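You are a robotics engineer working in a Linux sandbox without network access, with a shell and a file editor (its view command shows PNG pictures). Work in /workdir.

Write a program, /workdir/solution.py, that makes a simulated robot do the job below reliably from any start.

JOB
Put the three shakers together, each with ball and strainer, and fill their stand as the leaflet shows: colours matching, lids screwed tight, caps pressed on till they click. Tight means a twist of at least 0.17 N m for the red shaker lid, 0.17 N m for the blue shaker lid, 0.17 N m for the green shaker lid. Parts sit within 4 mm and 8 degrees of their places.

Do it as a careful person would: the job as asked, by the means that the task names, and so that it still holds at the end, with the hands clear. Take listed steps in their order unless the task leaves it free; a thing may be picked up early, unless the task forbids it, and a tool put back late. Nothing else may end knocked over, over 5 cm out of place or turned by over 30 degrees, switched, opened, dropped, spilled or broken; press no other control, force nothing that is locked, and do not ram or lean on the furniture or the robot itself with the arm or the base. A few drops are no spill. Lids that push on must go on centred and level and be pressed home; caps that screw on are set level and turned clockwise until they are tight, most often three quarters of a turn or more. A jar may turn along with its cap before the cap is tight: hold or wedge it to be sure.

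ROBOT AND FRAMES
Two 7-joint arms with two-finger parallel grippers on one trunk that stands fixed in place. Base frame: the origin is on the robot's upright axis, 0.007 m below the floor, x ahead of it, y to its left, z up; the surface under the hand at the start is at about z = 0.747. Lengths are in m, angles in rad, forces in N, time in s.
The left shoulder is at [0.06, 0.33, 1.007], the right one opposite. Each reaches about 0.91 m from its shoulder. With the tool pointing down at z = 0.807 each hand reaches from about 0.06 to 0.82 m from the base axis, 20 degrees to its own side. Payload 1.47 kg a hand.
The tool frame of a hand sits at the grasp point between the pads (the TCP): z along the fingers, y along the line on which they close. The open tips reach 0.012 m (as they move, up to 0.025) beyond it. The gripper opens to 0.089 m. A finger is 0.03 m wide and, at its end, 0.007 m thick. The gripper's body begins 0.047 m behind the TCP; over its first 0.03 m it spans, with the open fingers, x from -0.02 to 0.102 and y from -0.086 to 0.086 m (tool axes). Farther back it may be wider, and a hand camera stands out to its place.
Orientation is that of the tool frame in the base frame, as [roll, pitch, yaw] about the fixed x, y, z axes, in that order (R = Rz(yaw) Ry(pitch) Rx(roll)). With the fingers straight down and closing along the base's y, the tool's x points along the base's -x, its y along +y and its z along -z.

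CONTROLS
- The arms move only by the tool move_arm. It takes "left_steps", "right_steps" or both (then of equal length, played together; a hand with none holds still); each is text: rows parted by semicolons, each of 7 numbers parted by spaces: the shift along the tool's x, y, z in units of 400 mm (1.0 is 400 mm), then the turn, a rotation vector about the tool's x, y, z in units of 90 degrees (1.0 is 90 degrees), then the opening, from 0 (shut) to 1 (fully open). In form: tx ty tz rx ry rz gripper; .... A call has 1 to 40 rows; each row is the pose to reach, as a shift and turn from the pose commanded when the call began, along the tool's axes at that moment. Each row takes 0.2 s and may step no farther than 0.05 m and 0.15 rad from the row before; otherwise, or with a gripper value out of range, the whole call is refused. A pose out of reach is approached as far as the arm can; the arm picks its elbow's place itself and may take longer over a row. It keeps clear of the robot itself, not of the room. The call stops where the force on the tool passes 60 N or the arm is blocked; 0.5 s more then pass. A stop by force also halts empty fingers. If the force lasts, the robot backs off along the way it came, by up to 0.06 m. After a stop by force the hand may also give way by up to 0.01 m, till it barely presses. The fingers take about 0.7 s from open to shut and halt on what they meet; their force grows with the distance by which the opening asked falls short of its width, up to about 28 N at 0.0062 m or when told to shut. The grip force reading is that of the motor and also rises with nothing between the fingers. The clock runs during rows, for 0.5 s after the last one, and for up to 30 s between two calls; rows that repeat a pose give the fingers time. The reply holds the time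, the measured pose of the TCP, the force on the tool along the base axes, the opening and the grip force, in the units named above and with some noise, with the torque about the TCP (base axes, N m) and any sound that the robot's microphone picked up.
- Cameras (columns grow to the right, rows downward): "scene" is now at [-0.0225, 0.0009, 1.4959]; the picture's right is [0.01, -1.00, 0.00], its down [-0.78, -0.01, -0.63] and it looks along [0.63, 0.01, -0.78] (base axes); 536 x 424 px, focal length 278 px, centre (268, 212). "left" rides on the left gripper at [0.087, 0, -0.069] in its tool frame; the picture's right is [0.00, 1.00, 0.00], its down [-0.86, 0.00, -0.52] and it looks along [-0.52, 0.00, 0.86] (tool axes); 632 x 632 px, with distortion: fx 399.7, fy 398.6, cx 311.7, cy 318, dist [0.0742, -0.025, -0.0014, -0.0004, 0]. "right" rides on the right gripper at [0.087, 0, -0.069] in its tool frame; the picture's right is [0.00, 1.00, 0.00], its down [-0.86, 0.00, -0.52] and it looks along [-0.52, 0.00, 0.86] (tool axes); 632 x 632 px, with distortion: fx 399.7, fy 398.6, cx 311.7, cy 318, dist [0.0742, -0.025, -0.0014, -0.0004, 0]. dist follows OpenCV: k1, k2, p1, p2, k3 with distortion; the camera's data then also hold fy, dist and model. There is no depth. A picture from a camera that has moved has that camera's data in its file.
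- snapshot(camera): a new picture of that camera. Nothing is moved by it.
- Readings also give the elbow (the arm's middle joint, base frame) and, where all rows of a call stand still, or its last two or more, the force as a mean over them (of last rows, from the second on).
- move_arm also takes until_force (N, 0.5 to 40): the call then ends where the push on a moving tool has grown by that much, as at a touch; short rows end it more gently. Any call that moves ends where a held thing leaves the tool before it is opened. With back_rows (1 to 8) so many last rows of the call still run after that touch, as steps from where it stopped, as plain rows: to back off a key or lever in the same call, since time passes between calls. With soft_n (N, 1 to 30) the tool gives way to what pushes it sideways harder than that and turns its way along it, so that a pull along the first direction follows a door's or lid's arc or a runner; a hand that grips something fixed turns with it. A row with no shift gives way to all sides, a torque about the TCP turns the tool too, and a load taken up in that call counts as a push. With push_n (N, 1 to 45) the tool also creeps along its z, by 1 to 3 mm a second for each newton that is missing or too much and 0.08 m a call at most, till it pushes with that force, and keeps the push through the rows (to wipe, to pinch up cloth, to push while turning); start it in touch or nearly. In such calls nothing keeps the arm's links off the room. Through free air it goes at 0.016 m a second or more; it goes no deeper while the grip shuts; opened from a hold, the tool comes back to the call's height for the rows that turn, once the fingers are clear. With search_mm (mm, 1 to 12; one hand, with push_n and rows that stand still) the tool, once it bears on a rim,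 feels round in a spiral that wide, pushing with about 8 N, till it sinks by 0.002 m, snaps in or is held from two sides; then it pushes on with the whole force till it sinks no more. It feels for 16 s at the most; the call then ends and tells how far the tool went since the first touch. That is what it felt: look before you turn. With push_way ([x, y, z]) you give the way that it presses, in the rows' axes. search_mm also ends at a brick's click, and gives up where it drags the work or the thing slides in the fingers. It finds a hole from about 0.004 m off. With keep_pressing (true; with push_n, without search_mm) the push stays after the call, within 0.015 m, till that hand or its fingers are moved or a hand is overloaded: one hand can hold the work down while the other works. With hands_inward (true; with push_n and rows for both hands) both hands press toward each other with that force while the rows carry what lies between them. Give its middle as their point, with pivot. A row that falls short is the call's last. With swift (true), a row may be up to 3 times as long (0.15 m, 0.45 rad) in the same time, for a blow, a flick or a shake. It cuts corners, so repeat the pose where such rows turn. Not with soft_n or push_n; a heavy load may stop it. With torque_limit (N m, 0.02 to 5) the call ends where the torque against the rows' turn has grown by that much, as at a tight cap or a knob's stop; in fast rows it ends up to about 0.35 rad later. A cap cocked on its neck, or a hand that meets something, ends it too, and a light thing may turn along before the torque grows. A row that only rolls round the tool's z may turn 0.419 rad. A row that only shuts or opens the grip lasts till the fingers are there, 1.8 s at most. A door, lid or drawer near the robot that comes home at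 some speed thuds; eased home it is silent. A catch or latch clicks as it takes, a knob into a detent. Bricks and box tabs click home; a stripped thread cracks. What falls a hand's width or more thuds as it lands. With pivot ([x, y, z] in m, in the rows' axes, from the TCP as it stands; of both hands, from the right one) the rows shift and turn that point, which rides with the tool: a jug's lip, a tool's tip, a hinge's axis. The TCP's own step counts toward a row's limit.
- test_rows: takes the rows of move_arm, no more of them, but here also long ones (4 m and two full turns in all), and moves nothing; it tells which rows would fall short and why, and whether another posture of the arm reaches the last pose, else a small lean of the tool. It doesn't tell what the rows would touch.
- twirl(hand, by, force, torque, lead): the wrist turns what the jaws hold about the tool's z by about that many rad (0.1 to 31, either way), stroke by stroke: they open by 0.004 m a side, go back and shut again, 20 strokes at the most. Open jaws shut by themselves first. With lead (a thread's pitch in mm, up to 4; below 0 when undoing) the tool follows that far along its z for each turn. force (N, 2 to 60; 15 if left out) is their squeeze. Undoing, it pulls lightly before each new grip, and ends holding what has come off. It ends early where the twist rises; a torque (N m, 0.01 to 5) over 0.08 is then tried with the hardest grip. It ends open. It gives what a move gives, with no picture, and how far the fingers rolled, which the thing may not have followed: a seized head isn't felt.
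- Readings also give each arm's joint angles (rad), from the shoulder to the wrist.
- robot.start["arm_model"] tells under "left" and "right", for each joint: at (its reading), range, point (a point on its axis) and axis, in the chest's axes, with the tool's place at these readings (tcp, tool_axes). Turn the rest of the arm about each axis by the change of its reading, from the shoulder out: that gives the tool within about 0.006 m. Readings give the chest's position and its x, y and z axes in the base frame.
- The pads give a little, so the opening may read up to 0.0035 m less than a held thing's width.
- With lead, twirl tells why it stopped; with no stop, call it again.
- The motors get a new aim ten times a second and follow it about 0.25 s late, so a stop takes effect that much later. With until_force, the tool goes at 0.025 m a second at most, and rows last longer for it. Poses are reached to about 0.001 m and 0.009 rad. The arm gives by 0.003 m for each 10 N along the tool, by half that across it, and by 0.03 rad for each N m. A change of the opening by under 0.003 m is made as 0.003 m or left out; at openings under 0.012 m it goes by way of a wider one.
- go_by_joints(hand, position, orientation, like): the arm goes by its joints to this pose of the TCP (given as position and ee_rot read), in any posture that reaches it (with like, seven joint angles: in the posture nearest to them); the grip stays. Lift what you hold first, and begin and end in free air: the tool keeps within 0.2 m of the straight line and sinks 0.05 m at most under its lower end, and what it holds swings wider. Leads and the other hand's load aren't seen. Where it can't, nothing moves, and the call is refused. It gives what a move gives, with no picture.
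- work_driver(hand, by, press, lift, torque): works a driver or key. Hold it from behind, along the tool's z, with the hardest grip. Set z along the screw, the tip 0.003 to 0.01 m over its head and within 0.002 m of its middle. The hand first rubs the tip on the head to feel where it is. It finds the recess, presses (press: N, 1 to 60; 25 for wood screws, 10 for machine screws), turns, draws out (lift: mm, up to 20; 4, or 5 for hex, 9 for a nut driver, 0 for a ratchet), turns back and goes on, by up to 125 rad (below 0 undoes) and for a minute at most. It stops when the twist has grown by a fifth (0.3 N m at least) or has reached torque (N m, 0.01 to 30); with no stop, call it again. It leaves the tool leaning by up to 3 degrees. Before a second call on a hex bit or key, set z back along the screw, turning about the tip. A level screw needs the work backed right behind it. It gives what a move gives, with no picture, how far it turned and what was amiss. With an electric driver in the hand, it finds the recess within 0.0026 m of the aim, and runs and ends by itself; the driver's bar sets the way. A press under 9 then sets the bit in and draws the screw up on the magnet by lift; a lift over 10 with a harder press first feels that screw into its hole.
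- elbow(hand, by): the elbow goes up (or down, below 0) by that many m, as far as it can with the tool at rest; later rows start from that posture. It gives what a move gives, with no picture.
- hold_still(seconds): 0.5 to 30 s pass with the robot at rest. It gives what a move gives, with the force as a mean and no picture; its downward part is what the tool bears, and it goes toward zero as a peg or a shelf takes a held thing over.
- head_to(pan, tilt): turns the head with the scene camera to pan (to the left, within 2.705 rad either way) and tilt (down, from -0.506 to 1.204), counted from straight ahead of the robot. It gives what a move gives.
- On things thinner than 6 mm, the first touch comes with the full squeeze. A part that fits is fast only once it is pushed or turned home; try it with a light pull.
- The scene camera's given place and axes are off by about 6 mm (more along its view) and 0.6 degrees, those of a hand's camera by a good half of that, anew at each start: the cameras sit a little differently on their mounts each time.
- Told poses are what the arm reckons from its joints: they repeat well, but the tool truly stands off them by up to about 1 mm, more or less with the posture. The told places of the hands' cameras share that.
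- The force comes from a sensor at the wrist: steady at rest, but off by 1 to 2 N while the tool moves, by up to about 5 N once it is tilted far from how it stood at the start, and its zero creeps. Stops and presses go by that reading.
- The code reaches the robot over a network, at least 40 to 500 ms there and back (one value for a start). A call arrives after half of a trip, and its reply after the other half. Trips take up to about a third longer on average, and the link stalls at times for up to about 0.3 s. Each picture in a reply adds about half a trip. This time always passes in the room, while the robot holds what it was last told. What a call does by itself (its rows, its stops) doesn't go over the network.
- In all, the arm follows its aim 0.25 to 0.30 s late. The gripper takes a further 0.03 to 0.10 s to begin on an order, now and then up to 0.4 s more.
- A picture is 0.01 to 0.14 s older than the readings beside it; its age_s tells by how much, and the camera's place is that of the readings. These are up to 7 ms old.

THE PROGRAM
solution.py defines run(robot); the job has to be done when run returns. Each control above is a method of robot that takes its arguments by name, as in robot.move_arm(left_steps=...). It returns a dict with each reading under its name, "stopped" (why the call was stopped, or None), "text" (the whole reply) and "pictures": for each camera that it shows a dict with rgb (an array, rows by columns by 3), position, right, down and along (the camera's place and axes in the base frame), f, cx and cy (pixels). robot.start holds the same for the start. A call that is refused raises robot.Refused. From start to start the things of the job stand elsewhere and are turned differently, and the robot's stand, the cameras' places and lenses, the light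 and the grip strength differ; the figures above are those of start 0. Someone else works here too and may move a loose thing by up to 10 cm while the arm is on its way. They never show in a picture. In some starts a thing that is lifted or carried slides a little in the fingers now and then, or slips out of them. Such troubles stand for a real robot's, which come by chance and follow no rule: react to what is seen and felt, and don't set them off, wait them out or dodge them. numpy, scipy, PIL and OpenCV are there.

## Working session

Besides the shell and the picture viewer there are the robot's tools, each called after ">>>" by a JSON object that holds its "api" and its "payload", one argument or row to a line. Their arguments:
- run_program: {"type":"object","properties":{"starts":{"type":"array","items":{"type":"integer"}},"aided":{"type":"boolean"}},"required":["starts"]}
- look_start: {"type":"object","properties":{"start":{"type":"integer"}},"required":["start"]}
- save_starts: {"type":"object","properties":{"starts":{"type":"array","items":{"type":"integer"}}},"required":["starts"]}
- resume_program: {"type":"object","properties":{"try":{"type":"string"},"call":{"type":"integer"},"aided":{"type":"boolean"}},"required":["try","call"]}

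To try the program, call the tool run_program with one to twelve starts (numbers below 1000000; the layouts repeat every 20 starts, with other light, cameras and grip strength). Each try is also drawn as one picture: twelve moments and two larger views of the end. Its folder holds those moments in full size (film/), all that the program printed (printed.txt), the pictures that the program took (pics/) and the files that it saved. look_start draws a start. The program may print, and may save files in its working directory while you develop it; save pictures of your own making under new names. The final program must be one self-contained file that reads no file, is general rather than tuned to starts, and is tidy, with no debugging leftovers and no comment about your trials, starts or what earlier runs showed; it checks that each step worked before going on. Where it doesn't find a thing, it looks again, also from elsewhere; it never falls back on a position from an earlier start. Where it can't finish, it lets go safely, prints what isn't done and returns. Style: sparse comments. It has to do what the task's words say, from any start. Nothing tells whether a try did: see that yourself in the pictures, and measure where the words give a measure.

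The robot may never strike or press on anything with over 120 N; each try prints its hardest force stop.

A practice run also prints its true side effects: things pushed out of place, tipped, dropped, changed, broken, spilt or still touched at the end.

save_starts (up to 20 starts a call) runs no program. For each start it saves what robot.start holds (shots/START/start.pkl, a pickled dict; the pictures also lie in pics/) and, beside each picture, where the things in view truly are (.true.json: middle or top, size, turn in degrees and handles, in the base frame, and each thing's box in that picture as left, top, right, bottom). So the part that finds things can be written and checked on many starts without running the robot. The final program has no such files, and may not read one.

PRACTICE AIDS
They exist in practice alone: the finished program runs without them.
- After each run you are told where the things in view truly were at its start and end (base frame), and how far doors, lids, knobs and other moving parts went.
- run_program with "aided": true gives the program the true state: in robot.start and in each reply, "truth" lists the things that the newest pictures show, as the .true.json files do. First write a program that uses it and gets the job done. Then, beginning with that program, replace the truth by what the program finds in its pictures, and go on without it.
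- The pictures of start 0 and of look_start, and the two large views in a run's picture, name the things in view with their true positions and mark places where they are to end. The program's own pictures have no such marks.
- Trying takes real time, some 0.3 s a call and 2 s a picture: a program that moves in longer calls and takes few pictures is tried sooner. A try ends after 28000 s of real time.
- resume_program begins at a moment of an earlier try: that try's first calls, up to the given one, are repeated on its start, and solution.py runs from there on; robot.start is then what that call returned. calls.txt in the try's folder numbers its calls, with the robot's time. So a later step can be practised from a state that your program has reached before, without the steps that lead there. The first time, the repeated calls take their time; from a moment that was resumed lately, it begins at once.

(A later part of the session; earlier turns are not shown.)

```bash
cd /workdir && wc -l src/*.py dev/devlog.py dev/dry.py && cat src/a_model.py
```

```text
  254 src/a_model.py
  370 src/b_vision.py
  254 src/c_motion.py
   96 src/d_table.py
  408 src/e_job.py
   54 dev/devlog.py
   43 dev/dry.py
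 1479 total
"""Puts the three shakers together and fills their stand, in the order of the leaflet."""
from collections import Counter
from contextlib import suppress
from dataclasses import dataclass, field, replace
from functools import cache, partial
from itertools import product, takewhile

import cv2
import numpy as np
from scipy.spatial.transform import Rotation

UP = np.array([0.0, 0.0, 1.0])
COLOURS = ("red", "blue", "green")
SIDES = {"left": 1, "right": -1}
OPEN = 0.0887
CAMERA = np.array([0.087, 0.0, -0.069])
FINGER_EDGES = (((0.0151, 0.0507, 0.0101), (0.0151, 0.0467, 0.0101), 7),
                ((0.011, 0.04444, 0.0102), (-0.011, 0.04444, 0.0102), 13),
                ((-0.0148, 0.0446, 0.006), (-0.0148, 0.0446, -0.02), 13))

# Round parts are stacks of drums (radius, bottom, top); rings are edges (radius, height) on top,
# with a negative radius where the material lies outside.
DRUMS = {
    "cup": ((0.024, 0.0, 0.141), (0.02625, 0.141, 0.155)),
    "ball": ((0.0172, 0.0, 0.0344),),
    "strainer": ((0.0225, 0.0, 0.003), (0.006, 0.003, 0.021)),
    "lid": ((0.0298, 0.0, 0.026), (0.0095, 0.026, 0.042)),
    "cap": ((0.0134, 0.0, 0.018),),
    "tub": ((0.026, 0.0, 0.068), (0.027, 0.068, 0.084)),
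    "loose shaker": ((0.024, 0.0, 0.148), (0.0298, 0.148, 0.174), (0.0095, 0.174, 0.19)),
    "shaker": ((0.024, 0.0, 0.142), (0.0298, 0.142, 0.168), (0.0095, 0.168, 0.184)),
    "capped shaker": ((0.024, 0.0, 0.142), (0.0298, 0.142, 0.168), (0.0134, 0.168, 0.188)),
}
RINGS = {
    "cup": ((-0.0235, 0.155), (-0.0212, 0.142), (0.0212, 0.004)),
    "strainer": ((-0.01965, 0.003),),
    "lid": ((-0.0077, 0.042),),
    "loose shaker": ((-0.0077, 0.19),),
    "shaker": ((-0.0077, 0.184),),
    "tub": ((0.027, 0.084),),
}
BOXES = {"stand": (0.178, 0.045, 0.032), "leaflet": (0.212, 0.15, 0.26)}
LEAFLET_LEAN = 1.047
HOLES = {"red": (-0.135, 0.0253), "blue": (-0.045, 0.0253), "green": (0.045, 0.0253), "white": (0.135, 0.0273)}
HOLE_FLOOR = 0.008
BORE, BEVEL = 0.0215, 0.002
FILLING = ("ball", "strainer", "lid", "cap")
STAGES = ("cup", "cup", "cup", "loose shaker", "capped shaker")

# Width between the pads, height of the grip and how far the finger tips reach past the part's axis.
GRIPS = {
    "cup": (0.0515, 0.147, 0.02),
    "ball": (0.0344, 0.0, 0.012),
    "strainer": (0.0121, 0.0, 0.012),
    "lid": (0.0593, 0.0, 0.012),
    "cap": (0.0267, 0.0, 0.012),
    "tub": (0.054, 0.076, 0.018),
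    "shaker": (0.0593, 0.156, 0.018),
    "stand": (0.024, 0.026, 0.012),
}
SIDE_GRIP = (0.0471, 0.08, 0.016)
SCREW_GRIP = (0.0593, 0.156, 0.011)
SEATS = {"ball": 0.154, "strainer": 0.142, "lid": 0.148, "cap": 0.172}
TILTS = (0.0, 0.2, -0.25, 0.4, 0.6, 0.8, 1.0, 1.2)
MOST_TILT = {"cup": 1.2, "ball": 1.0, "strainer": 0.8, "lid": 0.8, "cap": 0.6, "tub": 1.2, "shaker": 1.0}
GAPE, LET_GO = 0.024, 0.012
PITCH, TIGHT = 0.004, 0.4
FINGER_ROOM = 0.0055
HOVER = 0.045
REST = (0.0, -0.68, -0.38, 2.2, -0.24, 1.59, -0.34)

# How far a fit may shift and turn a thing, and the share of an outline that proves it.
STANDING = (0.01, 0.01, 0.001, 0, 0, 0)
TURNING = (0.01, 0.01, 0, 0, 0, 0.1)
SLIDING = (0.003, 0, 0.003, 0, 0.1, 0)
FREE = (0.003, 0.003, 0.003, 0.1, 0.1, 0)
SURE = 0.35

# Camera places, yaws and tilts from which the left hand looks over the table; the right one mirrors them.
SURVEY = ((0.38, 0.42, 1.15, 0, 0.54), (0.58, 0.44, 1.15, 0, 0.54), (0.77, 0.4, 1.16, 0, 0.65),
          (0.76, 0.13, 1.16, -0.2, 0.65), (0.56, 0.12, 1.15, -0.2, 0.54), (0.38, 0.13, 1.15, -0.2, 0.54),
          (0.5, 0.08, 1.13, -1.9, 0.3), (0.6, 0.3, 1.11, 1.2, 0.25), (0.58, 0.28, 1.33, 0, 0.6))
LOG = []  #DEV


class Trouble(Exception):
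    """A step went wrong; it may be tried again."""


class Moved(Trouble):
    """A thing was found at a new place; the step has to be planned again."""


def unit(v):
    return v / np.maximum(np.linalg.norm(v, axis=-1, keepdims=True), 1e-12)


def turn(rotvec):
    return cv2.Rodrigues(np.asarray(rotvec, float))[0]


def gap(a, b):
    return float(np.hypot(a[0] - b[0], a[1] - b[1]))


def circle(radius, z, start=0.0, end=2 * np.pi, n=49):
    a = np.linspace(start, end, n)
    return np.stack([abs(radius) * np.cos(a), radius * np.sin(a), np.full(n, z)], -1)


def corners(xs, ys, zs):
    return np.array([(x, y, z) for x in xs for y in ys for z in zs])


def tip_length(width):
    """How far the finger tips stand beyond the TCP at this opening."""
    return np.sqrt(0.055 ** 2 - (width / 2 - 0.0089) ** 2) - 0.030


@dataclass(eq=False)
class Thing:
    kind: str
    colour: str
    foot: np.ndarray
    axes: np.ndarray = field(default_factory=lambda: np.eye(3))
    contents: tuple = ()

    def __str__(self):
        return f"{self.colour} {self.kind}" if self.colour in COLOURS else self.kind

    @property
    def height(self):
        return BOXES[self.kind][2] if self.kind in BOXES else DRUMS[self.kind][-1][2]

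    @property
    def radius(self):
        return np.hypot(*BOXES[self.kind][:2]) if self.kind in BOXES else max(d[0] for d in DRUMS[self.kind])

    @property
    def lean(self):
        return np.arccos(np.clip(self.axes[2, 2], -1, 1))

    @property
    def middle(self):
        return self.at(self.height / 2)

    def at(self, height):
        return self.foot + height * self.axes[:, 2]

    def world(self, points):
        return points @ self.axes.T + self.foot

    def local(self, points):
        return (points - self.foot) @ self.axes

    def moved(self, step):
        """The thing shifted by step[:3] and turned about its middle by step[3:]."""
        axes = turn(step[3:]) @ self.axes
        return replace(self, foot=self.middle + step[:3] - axes[:, 2] * self.height / 2, axes=axes)

    def skin(self):
        """Points all over the thing, from the top down."""
        if self.kind in BOXES:
            a, b, h = BOXES[self.kind]
            return self.world(corners(np.linspace(-a, a, 19), np.linspace(-b, b, 6), np.linspace(h, 0, 2 + int(h / 0.02))))
        return self.world(np.vstack([circle(r, z, n=11) for r, z0, z1 in DRUMS[self.kind][::-1]
                                     for z in np.linspace(z1, z0, 2 + int((z1 - z0) / 0.03))]))

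    def distance(self, points):
        q = self.local(points)
        if self.kind in BOXES:
            a, b, h = BOXES[self.kind]
            parts = [np.abs(q - UP * h / 2) - (a, b, h / 2)]
        elif self.kind == "ball":
            return np.linalg.norm(points - self.middle, axis=-1) - self.radius
        else:
            out = np.hypot(q[..., 0], q[..., 1])
            parts = [np.stack([out - r, np.abs(q[..., 2] - (z0 + z1) / 2) - (z1 - z0) / 2], -1)
                     for r, z0, z1 in DRUMS[self.kind]]
        return np.min([np.linalg.norm(np.maximum(d, 0), axis=-1) + np.minimum(d.max(-1), 0) for d in parts], axis=0)

    def hides(self, points, eye, margin):
        """Which of the points lie behind this thing, seen from the eye."""
        hidden = np.zeros(len(points), bool)
        q = self.local(points)
        way = self.local(eye) - q
        if self.kind in BOXES:
            a, b, h = BOXES[self.kind]
            walls = np.array([(-a, -b, 0), (a, b, h)]) + [[-margin], [margin]]
            t0, t1 = np.sort((walls[:, None] - q) / (way + 1e-12), axis=0)
            return np.maximum(t0.max(1), 0) < np.minimum(t1.min(1), 1)
        rise = np.where(np.abs(way[:, 2]) < 1e-9, 1e-9, way[:, 2])
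        nearest = -(q[:, :2] * way[:, :2]).sum(1) / ((way[:, :2] ** 2).sum(1) + 1e-12)
        for r, z0, z1 in DRUMS.get(self.kind, ()):
            t0, t1 = np.clip(np.sort([(z0 - margin - q[:, 2]) / rise, (z1 + margin - q[:, 2]) / rise], axis=0), 0, 1)
            closest = q[:, :2] + np.clip(nearest, t0, t1)[:, None] * way[:, :2]
            hidden |= (t1 > t0) & (np.linalg.norm(closest, axis=1) < r + margin)
        if self.kind == "cup":
            at_mouth = q + way * ((self.height - q[:, 2]) / rise)[:, None]
            hidden &= np.maximum(np.hypot(*at_mouth.T[:2]), np.hypot(*q.T[:2])) > BORE
        return hidden

    def outline(self, eye):
        """Lines (points in the thing's frame, ink) that run anticlockwise round the ink."""
        eye = self.local(eye)
        if self.kind in BOXES:
            a, b, h = BOXES[self.kind]
            ends = [(a, b, h), (-a, b, h), (-a, -b, h), (a, -b, h)]
            lines = [(np.linspace(ends[i - 1], ends[i], 30), self.colour) for i in range(4)]
            if self.kind == "leaflet":
                return lines
            shows = (eye[0] < a, eye[1] < b, eye[0] > -a, eye[1] > -b)
            rims = [(circle(-r, h) + (x, 0, 0), "white") for x, r in HOLES.values()]
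            return [line for line, shown in zip(lines, shows) if shown] + rims
        if self.kind == "ball":
            way = eye - UP * self.radius
            sine = self.radius / np.linalg.norm(way)
            across = unit(np.cross(way, (0.6, 0.8, 0.0)))
            frame = np.array([across, np.cross(unit(way), across), unit(way)])
            return [(circle(self.radius * np.sqrt(1 - sine ** 2), self.radius * sine) @ frame + UP * self.radius, "wire")]
        facing, away = np.arctan2(eye[1], eye[0]), np.hypot(eye[0], eye[1])
        lines = [circle(r, z) for r, z in RINGS.get(self.kind, ())[:3 - len(self.contents)] if eye[2] > z + 0.01]
        drums = DRUMS[self.kind]
        for i, (r, z0, z1) in enumerate(drums):
            if r < self.radius / 2 or (self.kind == "tub" and lines):
                continue
            half = np.arccos(min(1.0, r / max(away, 1e-9)))
            near, far = (facing - half, facing + half), (facing + half, facing + 2 * np.pi - half)
            top = circle(r, z1, *(far if eye[2] > z1 else near[::-1]), n=33)
            bottom = circle(r, z0, *(far[::-1] if eye[2] < z0 else near), n=21)
            if r == DRUMS["lid"][0][0]:
                outward = unit(top * (1, 1, 0))
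                top += BEVEL * (UP - outward) * np.clip(0.5 - 3 * (unit(eye - top) * (outward + UP)).sum(1), 0, 1)[:, None]
            if i + 1 == len(drums) or drums[i + 1][0] < r:
                lines.append(top)
            if half > 0.3:
                n = 3 + int((z1 - z0) / 0.008)
                lines += [np.linspace(top[-1], bottom[0], n), np.linspace(bottom[-1], top[0], n)]
                lines += [bottom] if i == 0 else []
        return [(line, self.colour) for line in lines]



class Fingers(Thing):
    """A hand's own open fingers, at the pose of its tool."""
    height = 0.0

    def hides(self, points, eye, margin):
        return np.zeros(len(points), bool)

    def outline(self, eye):
        lines = [np.linspace(a, b, n) for a, b, n in FINGER_EDGES]
        return [(line, "black") for line in lines] + [(line[::-1] * (1, -1, 1), "black") for line in lines]
```

```bash
cd /workdir && cat src/d_table.py
```

```text
class Table:
    """The things on the table, each where it was last seen."""

    def __init__(self):
        self.floor = 0.745
        self.things = []
        self.area = None

    def get(self, kind, colour=None):
        return [thing for thing in self.things if thing.kind == kind and thing.colour in (colour, "white", "wire", "wood")]

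    def vessel(self, colour):
        return next(thing for thing in self.things if thing.colour == colour and thing.height > 0.1)

    def pack(self, vessel, part):
        self.things.remove(part)
        vessel.contents += (part,)
        vessel.kind = STAGES[len(vessel.contents)]

    def unpack(self, vessel):
        part, vessel.contents = vessel.contents[-1], vessel.contents[:-1]
        vessel.kind = "shaker" if part.kind == "cap" else "cup"
        part.foot = seated(part, vessel).foot
        self.things.append(part)
        return part

    def besides(self, *some):
        return [thing for thing in self.things if thing not in some]

    @property
    def stand(self):
        return self.get("stand")[0]

    def in_stand(self, thing):
        return self.stand.distance(thing.at(0.01)) < 0

    def is_loose(self, thing):
        return thing.kind in DRUMS and not self.in_stand(thing)

    def free_places(self, thing, least=0.02):
        """The thing as it would stand at the free places among the parts, roomy and handy ones first."""
        feet = corners(np.arange(0.3, 0.85, 0.02), np.arange(-0.6, 0.6, 0.02), [self.floor])
        feet = feet[[cv2.pointPolygonTest(self.area, (x, y), False) > 0 for x, y, _ in feet]]
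        room = np.min([other.distance(feet + UP * 0.002) for other in self.besides(thing)], axis=0) - thing.radius
        cost = np.linalg.norm(feet[:, :2] - (0.5, 0.0), axis=1) + 6 * np.maximum(0, 0.06 - room)
        return [Thing(thing.kind, thing.colour, feet[i]) for i in np.argsort(cost) if room[i] > least]

    def discover(self, views, overview):
        """Finds all things for the first time, and with them the table's height and the cameras' errors."""
        balance_colours(views, self.floor)
        self.things = [spot_leaflet(overview, self.floor), spot_stand(views, self.floor)]
        if None in self.things:
            raise Trouble("the stand or the leaflet is not to be seen")
        kit = [(kind, colour) for kind in ("cup", "lid", "cap") for colour in COLOURS] + [("tub", "white")] + [("strainer", "white")] * 3
        self.search(views, [Thing(*part, None) for part in kit])
        if calibrate(views, self.things) > 0.8:
            raise Trouble("the views don't agree")
        self.floor = self.stand.foot[2]
        self.things[0] = fit(views + [overview], self.things[0], TURNING, 0.015, self.things[1:])[0]
        self.take_stock(views)
        self.search(views, [Thing("ball", "wire", None) for _ in COLOURS])
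        feet = np.vstack([thing.foot for thing in self.things[1:]] + [self.stand.skin()])
        self.area = cv2.convexHull(feet[:, :2].astype(np.float32))

    def confirm(self, views, thing, reach=0.005):
        """Looks for a thing at its last place and, if it is there, notes the place anew."""
        seen, share = fit(views, thing, TURNING if thing.kind == "stand" else STANDING, reach, self.besides(thing))
        dev_seen(views, thing, seen, share)  #DEV
        if share > SURE:
            thing.foot, thing.axes = seen.foot, seen.axes
        return share > SURE

    def take_stock(self, views):
        if not self.confirm(views, self.stand):
            seen = spot_stand(views, self.floor) or self.stand
            self.stand.foot, self.stand.axes = seen.foot, seen.axes
            if not self.confirm(views, self.stand, 0.01):
                raise Trouble("the stand is not to be seen")
        self.search(views, [thing for thing in self.things[2:] if not self.confirm(views, thing, 0.008)])

    def search(self, views, missing, centre=None, half=0.36):
        known, hits = self.besides(*missing), {}
        for thing in missing:
            family = "cup" if thing.kind in ("lid", "cap") else thing.kind
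            if family not in hits:
                hits[family] = [hit for view in views for hit in spot(view, family, self.floor, view.eye if centre is None else centre, half)]
            rated = agree(views, [hit for hit in hits[family] if str(hit[1]) == str(thing)], known)
            LOG.append((thing, [round(float(r), 2) for r, _ in rated[:2]], None))  #DEV
            if not rated or rated[0][0] < 0.3:
                raise Trouble(f"the {thing} is not to be seen")
            thing.foot, thing.axes = rated[0][1].foot, rated[0][1].axes
            known.append(thing)
            if thing not in self.things:
                self.things.append(thing)
```

```bash
cd /workdir && cat src/e_job.py
```

```text
@dataclass
class Choice:
    hand: Hand
    tilt: float
    yaw_from: float
    yaw_to: float


@dataclass
class Hold:
    """A grip on a cup from the side, and the things that have to make room for screwing its lid on."""
    hand: Hand
    pose: Pose
    blocking: list


class Mover:
    """Looks at things and carries them about."""

    def __init__(self, robot):
        self.link = Link(robot)
        self.hands = [Hand(self.link, name) for name in SIDES]
        self.table = Table()
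        self.tried = []

    def other(self, hand):
        return self.hands[hand is self.hands[0]]

    def wake(self):
        for hand in self.hands:
            raised = hand.pose.shifted(UP * (hand.home.place[2] - hand.pose.place[2]))
            hand.go(raised, raised, replace(hand.home, yaw=raised.yaw / 2), hand.home)
            hand.unwind()

    def park(self, hand):
        if hand.pose is not hand.home:
            hand.go(*hand.route(hand.home, self.table.besides(hand.load)))
            hand.unwind()

    def travel(self, hand, pose):
        if self.other(hand).opening:
            self.park(self.other(hand))
        for _ in range(2):
            if hand.follow(hand.route(pose, self.table.besides(hand.load))):
                return
            if self.link.reply["stopped"]:
                break
        raise Trouble(f"the {hand.name} arm fell short")

    def rise(self, hand, height=HOVER):
        hand.follow([hand.within_reach(hand.pose.shifted(UP * height))], step=0.015)

    def survey(self):
        views = []
        for shift in ((0, 0, 0), (0.06, 0.07, -0.02), (-0.06, -0.09, -0.02)):
            for hand in self.hands:
                self.park(hand)
                hand.opening = OPEN
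                for x, y, z, yaw, tilt in SURVEY:
                    eye = (np.array([x, y, z]) + shift) * (1, hand.side, 1)
                    self.travel(hand, hand.within_reach(eye_pose(eye, yaw * hand.side, tilt)))
                    views.append(hand.look())
                self.park(hand)
            try:
                if self.table.area is not None:
                    return self.table.take_stock(views)
                return self.table.discover(views, View(self.link.picture("scene"), Camera()))
            except Trouble as trouble:
                print(f"{trouble}; looking again")
        raise Trouble("not every part could be found")

    def sight(self, view, thing):
        """Notes where the thing is now and tells how far off it was."""
        before = thing.foot
        if not self.table.confirm([view], thing):
            if not self.table.is_loose(thing):
                raise Trouble(f"the {thing} is not where it was")
            self.table.search([view], [thing], thing.foot, 0.14)
            raise Moved(f"the {thing} has moved")
        return gap(before, thing.foot)

    def choose(self, thing, base, obstacles=None):
        """The best hand and grip to take the thing to its seat on the base, if there is any."""
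        obstacles = [other for other in obstacles or self.table.things if other is not thing]
        around_thing = [other for other in obstacles if other.kind in BOXES or gap(other.foot, thing.foot) > 0.012]
        around_seat = [other for other in obstacles if other.kind in BOXES or other is not base]
        least, best = 10.0, None
        for tilt, hand in product([t for t in TILTS if t <= MOST_TILT[thing.kind]], self.hands):
            cost = 1.5 * abs(tilt) + 0.3 * (tilt < 0) + 0.5 * self.tried.count((hand, tilt))
            cost_to, yaw_to = hand.best_yaw(seated(thing, base), tilt, LET_GO, around_seat, least - cost)
            cost_from, yaw_from = hand.best_yaw(thing, tilt, GAPE, around_thing, least - cost - cost_to)
            if cost + cost_to + cost_from < least:
                least, best = cost + cost_to + cost_from, Choice(hand, tilt, yaw_from, yaw_to)
        return best

    def grasp(self, hand, thing, yaw, tilt, grip=None, hover=HOVER):
        width = (grip or GRIPS[thing.kind])[0]
        hand.opening = width + GAPE
        self.travel(hand, grip_pose(thing, yaw, tilt, grip).shifted(UP * hover))
        self.sight(hand.look(), thing)
        if hand.lower(grip_pose(thing, yaw, tilt, grip)) > 0.004:
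            raise Trouble(f"something is in the way at the {thing}")
        from_above = thing.foot
        if self.sight(hand.look(), thing) > (0.008 if thing.kind == "ball" else 0.002):
            hand.go(grip_pose(thing, yaw, tilt, grip))
        else:
            thing.foot = from_above
        if abs(hand.jaws(0) - width) > 0.004:
            raise Trouble(f"the fingers missed the {thing}")
        if thing.kind != "ball" and not self.table.confirm([hand.look()], thing):
            raise Trouble(f"the {thing} sits badly in the fingers")

    def check_load(self, hand, view):
        """Notes whether the load has slid in the fingers."""
        thing = hand.load
        if thing.kind not in ("ball", "strainer"):
            seen, share = fit([view], thing, SLIDING, 0.006, frame=hand.tool[1])
            dev_held(hand, thing, seen, share)  #DEV
            if share > SURE and max(np.linalg.norm(seen.at(z) - thing.at(z)) for z in (0, thing.height)) > 0.0022:
                thing.foot, thing.axes = seen.foot, seen.axes
                hand.take(thing)

    def set_down(self, hand, base, yaw):
        """Lines the load up over its seat and lowers it until it sits, feeling round if it catches on a rim."""
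        thing = hand.load
        entry = 0.0 if base.kind == thing.kind else base.at(base.height)[2] - seated(thing, base).foot[2]
        beyond = 0.0 if thing.kind == "ball" and entry else 0.006

        def over_seat(height, ahead=0.0, aside=0.0):
            return hand.carrying(seated(thing, base).foot + turn(UP * yaw) @ (ahead, aside, height), yaw)

        for nudge in ((0, 0), (0, 0), (0.0018, 0), (-0.0018, 0), (0, 0.0015), (0, -0.0015))[:6 if entry else 2]:
            self.travel(hand, over_seat(entry + 0.02, -0.05 * (base.kind != "stand" and entry > 0)))
            view = hand.look()
            self.check_load(hand, view)
            if entry:
                self.sight(view, base)
            hand.go(*(over_seat(entry + height, *nudge) for height in (0.02, 0.02, 0.008)), step=0.015)
            above = hand.lower(over_seat(-beyond, *nudge)) - beyond
            dev_say(hand, f"   set above {above * 1000:.1f}")  #DEV
            if above < (0.6 * entry or 0.009):
                return
            hand.go(over_seat(entry + 0.02, *nudge))
        raise Trouble(f"the {thing} doesn't go into its place")

    def press(self, hand):
        for force in (10, 20, 30, 40):
            hand.follow([hand.pose.shifted(-UP * (0.003 + force * 0.0004))], step=0.001, until_force=force)
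            dev_say(hand, f"   press {force} foot {(hand.load.foot[2] - self.table.floor) * 1000:.1f}")  #DEV
            if "snap" in hand.heard or "click" in hand.heard:
                return
        raise Trouble(f"the {hand.load} didn't click")

    def let_go(self, hand):
        narrow, hand.load = hand.reading("width") < 0.02, None
        hand.jaws(hand.reading("width") + (0.007 if narrow else LET_GO))
        self.rise(hand)

    def check_seat(self, hand, thing, base):
        seat = seated(thing, base)
        thing.foot, thing.axes = seat.foot, seat.axes
        if thing.kind == "ball" and base.kind == "cup":
            self.travel(hand, hand.within_reach(eye_pose(base.at(0.3), hand.pose.yaw, max(hand.pose.tilt, 0.45))))
            wire = wire_in(hand.look(), base)
            dev_say(hand, f"   wire {wire:.2f}")  #DEV
            if wire < 0.08:
                raise Trouble(f"the ball is not in the {base}")
        else:
            if not self.table.confirm([hand.look()], thing, FREE):
                raise Trouble(f"the {thing} is not in its place")
            if thing.lean > 0.12 or gap(thing.foot, seat.foot) > 0.009 or thing.foot[2] - seat.foot[2] > 0.006:
                raise Moved(f"the {thing} sits askew")
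            thing.foot, thing.axes = np.array([*thing.middle[:2], seat.foot[2]]), seat.axes

    def transfer(self, thing, base):
        """Takes the thing to its seat on the base, by way of a free place if no single grip will do."""
        self.arrange(thing, lambda place: self.choose(place, base, self.table.besides(thing)))
        choice = self.choose(thing, base)
        if choice is None:
            raise Moved(f"the {thing} is hard to get at")
        hand = choice.hand
        dev_say(hand, f"{thing} {thing.foot.round(3)[:2]} -> {base} {seated(thing, base).foot.round(3)[:2]} {hand.name} t{choice.tilt} y{choice.yaw_from:.1f} {choice.yaw_to:.1f}")  #DEV
        self.tried.append((hand, choice.tilt))
        self.grasp(hand, thing, choice.yaw_from, choice.tilt)
        hand.take(thing)
        self.rise(hand)
        self.set_down(hand, base, choice.yaw_to)
        if thing.kind == "cap" and base.kind == "shaker":
            self.press(hand)
        self.let_go(hand)
        self.check_seat(hand, thing, base)
        self.tried.clear()

    def arrange(self, thing, suits):
        """Moves the thing to a free place that suits, unless its own does."""
        if not suits(thing):
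            for place in self.table.free_places(thing):
                if suits(place) and self.choose(thing, place):
                    return self.transfer(thing, place)
            raise Trouble(f"there is no room to handle the {thing}")

    def free_hands(self):
        """Puts down what the hands hold and takes them out of the way."""
        for hand in sorted(self.hands, key=lambda hand: hand.pose.tilt):
            if hand.load:
                self.rise(hand)
                for place in self.table.free_places(hand.load):
                    yaw = hand.best_yaw(place, hand.pose.tilt, LET_GO, self.table.besides(hand.load), 10.0)[1]
                    if yaw is not None:
                        self.set_down(hand, place, yaw)
                        break
            if not hand.opening:
                self.let_go(hand)
            self.park(hand)


class Job(Mover):
    """The leaflet's steps."""

    def place_stand(self):
        """Draws the stand nearer if a hole is out of reach, and takes out what its cups would bar."""
        table, stand = self.table, self.table.stand
        way = unit(np.array([-stand.foot[0], 0.1 - stand.foot[1], 0]))
        for pull in np.arange(0, 0.26, 0.02):
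            if self.can_fill(replace(stand, foot=stand.foot + way * pull)):
                break
        else:
            raise Trouble("the stand is out of reach")
        if pull:
            lane = [replace(stand, foot=stand.foot + way * s) for s in np.linspace(0, pull + 0.02, 5)]
            for thing in filter(table.is_loose, table.things):
                if min(ghost.distance(thing.at(0.01)) for ghost in lane) < thing.radius + 0.008:
                    self.arrange(thing, lambda at: min(ghost.distance(at.at(0.01)) for ghost in lane) > at.radius + 0.03)
            self.pull_stand(way * (pull + 0.02))
        cups = [seated(Thing("shaker", colour, None), stand) for colour in COLOURS]
        for thing in [thing for thing in table.things if table.is_loose(thing) and thing.kind != "cup"]:
            later = cups + [other for other in table.besides(thing) if other.kind != "cup"]
            self.arrange(thing, lambda at: self.choose(at, at, later))
        table.ready = True

    def can_fill(self, stand):
        shakers = [seated(Thing("shaker", colour, None), stand) for colour in COLOURS]
        fixed = [self.table.things[0], stand] + shakers
        loads = [seated(Thing("tub", "white", None), stand)] + shakers
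        loads += [seated(Thing(kind, "white", None), shaker) for kind in ("strainer", "cap") for shaker in shakers]
        return all(self.choose(thing, thing, [other for other in fixed if gap(other.foot, thing.foot) > 0.012]) for thing in loads)

    def pull_stand(self, by):
        """Pinches the wall beside the nearest empty hole and slides the stand along."""
        stand, grips = self.table.stand, []
        for (x, _), side, tilt, hand in product(HOLES.values(), (1, -1), (0.0, 0.25, 0.5), self.hands):
            ahead = stand.axes[:, 0] * np.sign(stand.axes[:, 0] @ (stand.foot - hand.shoulder))
            wall = replace(stand, foot=stand.world(np.array([x, side * 0.033, 0])))
            pose = grip_pose(wall, np.arctan2(ahead[1], ahead[0]), tilt)
            if hand.slack(pose.shifted(UP * HOVER)) > 0.01 and hand.clearance(pose, 0.046, self.table.besides(stand)) > 0.008:
                grips.append((tilt + 3 * wall.foot[0], hand, stand.local(wall.foot), pose))
        if not grips:
            raise Trouble("the stand can't be gripped")
        _, hand, wall, pose = min(grips, key=lambda grip: grip[0])
        hand.opening = 0.046
        self.travel(hand, pose.shifted(UP * HOVER))
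        self.sight(hand.look(), stand)
        pose = grip_pose(replace(stand, foot=stand.world(wall)), pose.yaw, pose.tilt)
        gripped = hand.lower(pose) < 0.004 and abs(hand.jaws(0) - GRIPS["stand"][0]) < 0.005
        arrived = gripped and hand.follow([pose.shifted(by)], step=0.006, until_force=20)
        dev_say(hand, f"pull {by} {gripped} {arrived}")  #DEV
        stand.foot = stand.foot + (hand.pose.place - pose.place) * (1, 1, 0)
        hand.jaws(0.04)
        self.rise(hand)
        self.sight(hand.look(), stand)
        if not arrived:
            raise Trouble("the stand didn't come along")

    def hold_at(self, place, others):
        """The best way to hold a cup at this place while the other hand turns its lid, if there is any."""
        holds, top = [], grip_pose(replace(place, kind="shaker"), 0, 0).shifted(UP * HOVER)
        close = [thing for thing in others if thing.distance(place.at(0.15)) < 0.085 or thing.distance(place.at(0.01)) < 0.045]
        for hand, yaw in product(self.hands, (1.57, 1.35, 1.8, 1.2, 2.0)):
            pose = grip_pose(place, -hand.side * yaw, np.pi / 2, SIDE_GRIP)
            if self.other(hand).slack(top) > 0.012 and hand.slack(pose) > 0.02 and (pose.place - 0.247 * pose.ahead)[0] > 0.27:
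                blocking = [thing for thing in others if thing in close or hand.clearance(pose, OPEN, [thing]) < 0.012]
                if all(map(self.table.is_loose, blocking)):
                    holds.append(Hold(hand, pose, blocking))
        return min(holds, key=lambda hold: len(hold.blocking) + 2 * self.tried.count((hold.hand, hold.pose.yaw)), default=None)

    def make_room(self, place, hold):
        for thing in hold.blocking:
            self.arrange(thing, lambda at: hold.hand.clearance(hold.pose, OPEN, [at]) > 0.03 and gap(at.foot, place.foot) > 0.12)

    def take_out(self, cup):
        """Puts the cup on a cleared place where one hand can hold it and the other turn its lid."""
        options = []
        for place in self.table.free_places(cup, 0.0):
            nearby = [replace(place, foot=place.foot + (x, y, 0)) for x, y in ((0, 0), (0.004, 0.004), (0.004, -0.004), (-0.005, 0))]
            holds = list(takewhile(bool, (self.hold_at(near, self.table.besides(cup)) for near in nearby)))
            if len(holds) == len(nearby):
                options.append((max(len(hold.blocking) for hold in holds), place, holds[0]))
                if not options[-1][0]:
                    break
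        if not options:
            raise Trouble("there is no room to screw a lid on")
        _, place, hold = min(options, key=lambda option: option[0])
        self.make_room(place, hold)
        self.transfer(cup, place)

    def add(self, kind, colour):
        vessel = self.table.vessel(colour)
        if kind == "lid" and (self.table.in_stand(vessel) or not self.hold_at(vessel, self.table.besides(vessel))):
            self.take_out(vessel)
        parts = sorted(self.table.get(kind, colour), key=lambda part: (gap(part.foot, vessel.foot) > 0.02, -part.foot[1]))
        part = next((part for part in parts if self.choose(part, vessel)), None) or next(
            (part for part in parts if self.choose(part, part)), parts[0])
        self.transfer(part, vessel)
        self.table.pack(vessel, part)

    def tighten(self, colour):
        """One hand holds the cup from the side while the other turns the lid."""
        shaker = self.table.vessel(colour)
        hold = self.hold_at(shaker, self.table.besides(shaker))
        if not hold:
            self.arrange(self.table.unpack(shaker), lambda at: gap(at.foot, shaker.foot) > 0.05)
            raise Moved(f"the {shaker} can't be held where it stands")
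        self.make_room(shaker, hold)
        holder, hand = hold.hand, self.other(hold.hand)
        self.tried.append((holder, hold.pose.yaw))
        self.park(holder)
        self.grasp(holder, shaker, hold.pose.yaw, np.pi / 2, SIDE_GRIP, 0.12)
        dev_say(holder, f"holding {holder.name} yaw {hold.pose.yaw} q {holder.reading('joint angles')} elbow {holder.reading('elbow')}")  #DEV
        lid = seated(shaker.contents[-1], shaker)
        over = grip_pose(shaker, hand.bearing(shaker.foot), 0, SCREW_GRIP).shifted(UP * 0.04)
        hand.opening = SCREW_GRIP[0] + 0.016
        self.travel(hand, over)
        if not self.table.confirm([hand.look()], lid, others=()):
            raise Trouble(f"the {lid} is not on its cup")
        grip = grip_pose(replace(shaker, foot=np.array([*lid.foot[:2], self.table.floor])), over.yaw + 1.0, 0, SCREW_GRIP)
        hand.go(grip.shifted(UP * 0.04))
        if hand.lower(grip) > 0.004:
            raise Trouble(f"something is in the way at the {lid}")
        tight = hand.screw(16, TIGHT)
        self.rise(hand)
        self.travel(hand, over)
        home = self.table.confirm([hand.look()], lid, others=()) and lid.foot[2] - self.table.floor < DRUMS["shaker"][1][1] + 0.0035
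        dev_say(hand, f"   lid at {(lid.foot[2] - self.table.floor) * 1000:.1f}")  #DEV
        shaker.foot = np.array([*lid.foot[:2], self.table.floor])
        self.park(hand)
        holder.jaws(OPEN)
        self.rise(holder, 0.13)
        if not (tight and home):
            raise Moved(f"the {lid} is not tight yet")
        shaker.kind = "shaker"

    def steps(self):
        """Each step as (name, whether it is done, how to do it)."""
        table = self.table
        vessels, tub = [table.vessel(colour) for colour in COLOURS], table.get("tub")[0]

        def adding(kind, vessel):
            return f"{vessel.colour} shaker's {kind}", len(vessel.contents) > FILLING.index(kind), partial(self.add, kind, vessel.colour)

        yield "stand within reach", table.ready, self.place_stand
        for cup in sorted(vessels, key=lambda cup: -cup.foot[0]):
            yield f"{cup.colour} cup in the stand", table.in_its_hole(cup) or len(cup.contents) > 1, partial(self.transfer, cup, table.stand)
        for kind, cup in product(("ball", "strainer"), vessels):
            yield adding(kind, cup)
        for shaker in vessels:
            yield adding("lid", shaker)
            yield f"{shaker.colour} lid tight", shaker.kind in ("shaker", "capped shaker"), partial(self.tighten, shaker.colour)
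            yield f"{shaker.colour} shaker in the stand", table.in_its_hole(shaker), partial(self.transfer, shaker, table.stand)
        for shaker in vessels:
            yield adding("cap", shaker)
        yield "tub in the stand", table.in_its_hole(tub), partial(self.transfer, tub, table.stand)

    def left_to_do(self):
        return {name: action for name, done, action in self.steps() if not done}

    def work(self):
        """Does the first open step until none is left. After trouble, and at the end, it looks over the whole table."""
        failures, looked = Counter(), True
        while (todo := self.left_to_do()) or not looked:
            name, action = next(iter(todo.items()), ("last look", self.survey))
            try:
                action()
                looked = not todo
            except Trouble as trouble:
                print(f"{name}: {trouble}")
                failures[name] += 1
                if failures[name] > 5 or not todo:
                    raise
                if not isinstance(trouble, Moved) or any(hand.load for hand in self.hands):
                    self.free_hands()
                    self.survey()


def run(robot):
    job = Job(robot)
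    dev_start(job)  #DEV
    try:
        job.wake()
        job.survey()
        job.work()
        print("All three shakers and the tub are in the stand.")
    except Trouble as trouble:
        with suppress(Trouble):
            job.free_hands()
        undone = "the whole job" if job.table.area is None else ", ".join(job.left_to_do()) or "the last check"
        print(f"Stopped because {trouble}. Not done: {undone}.")
```

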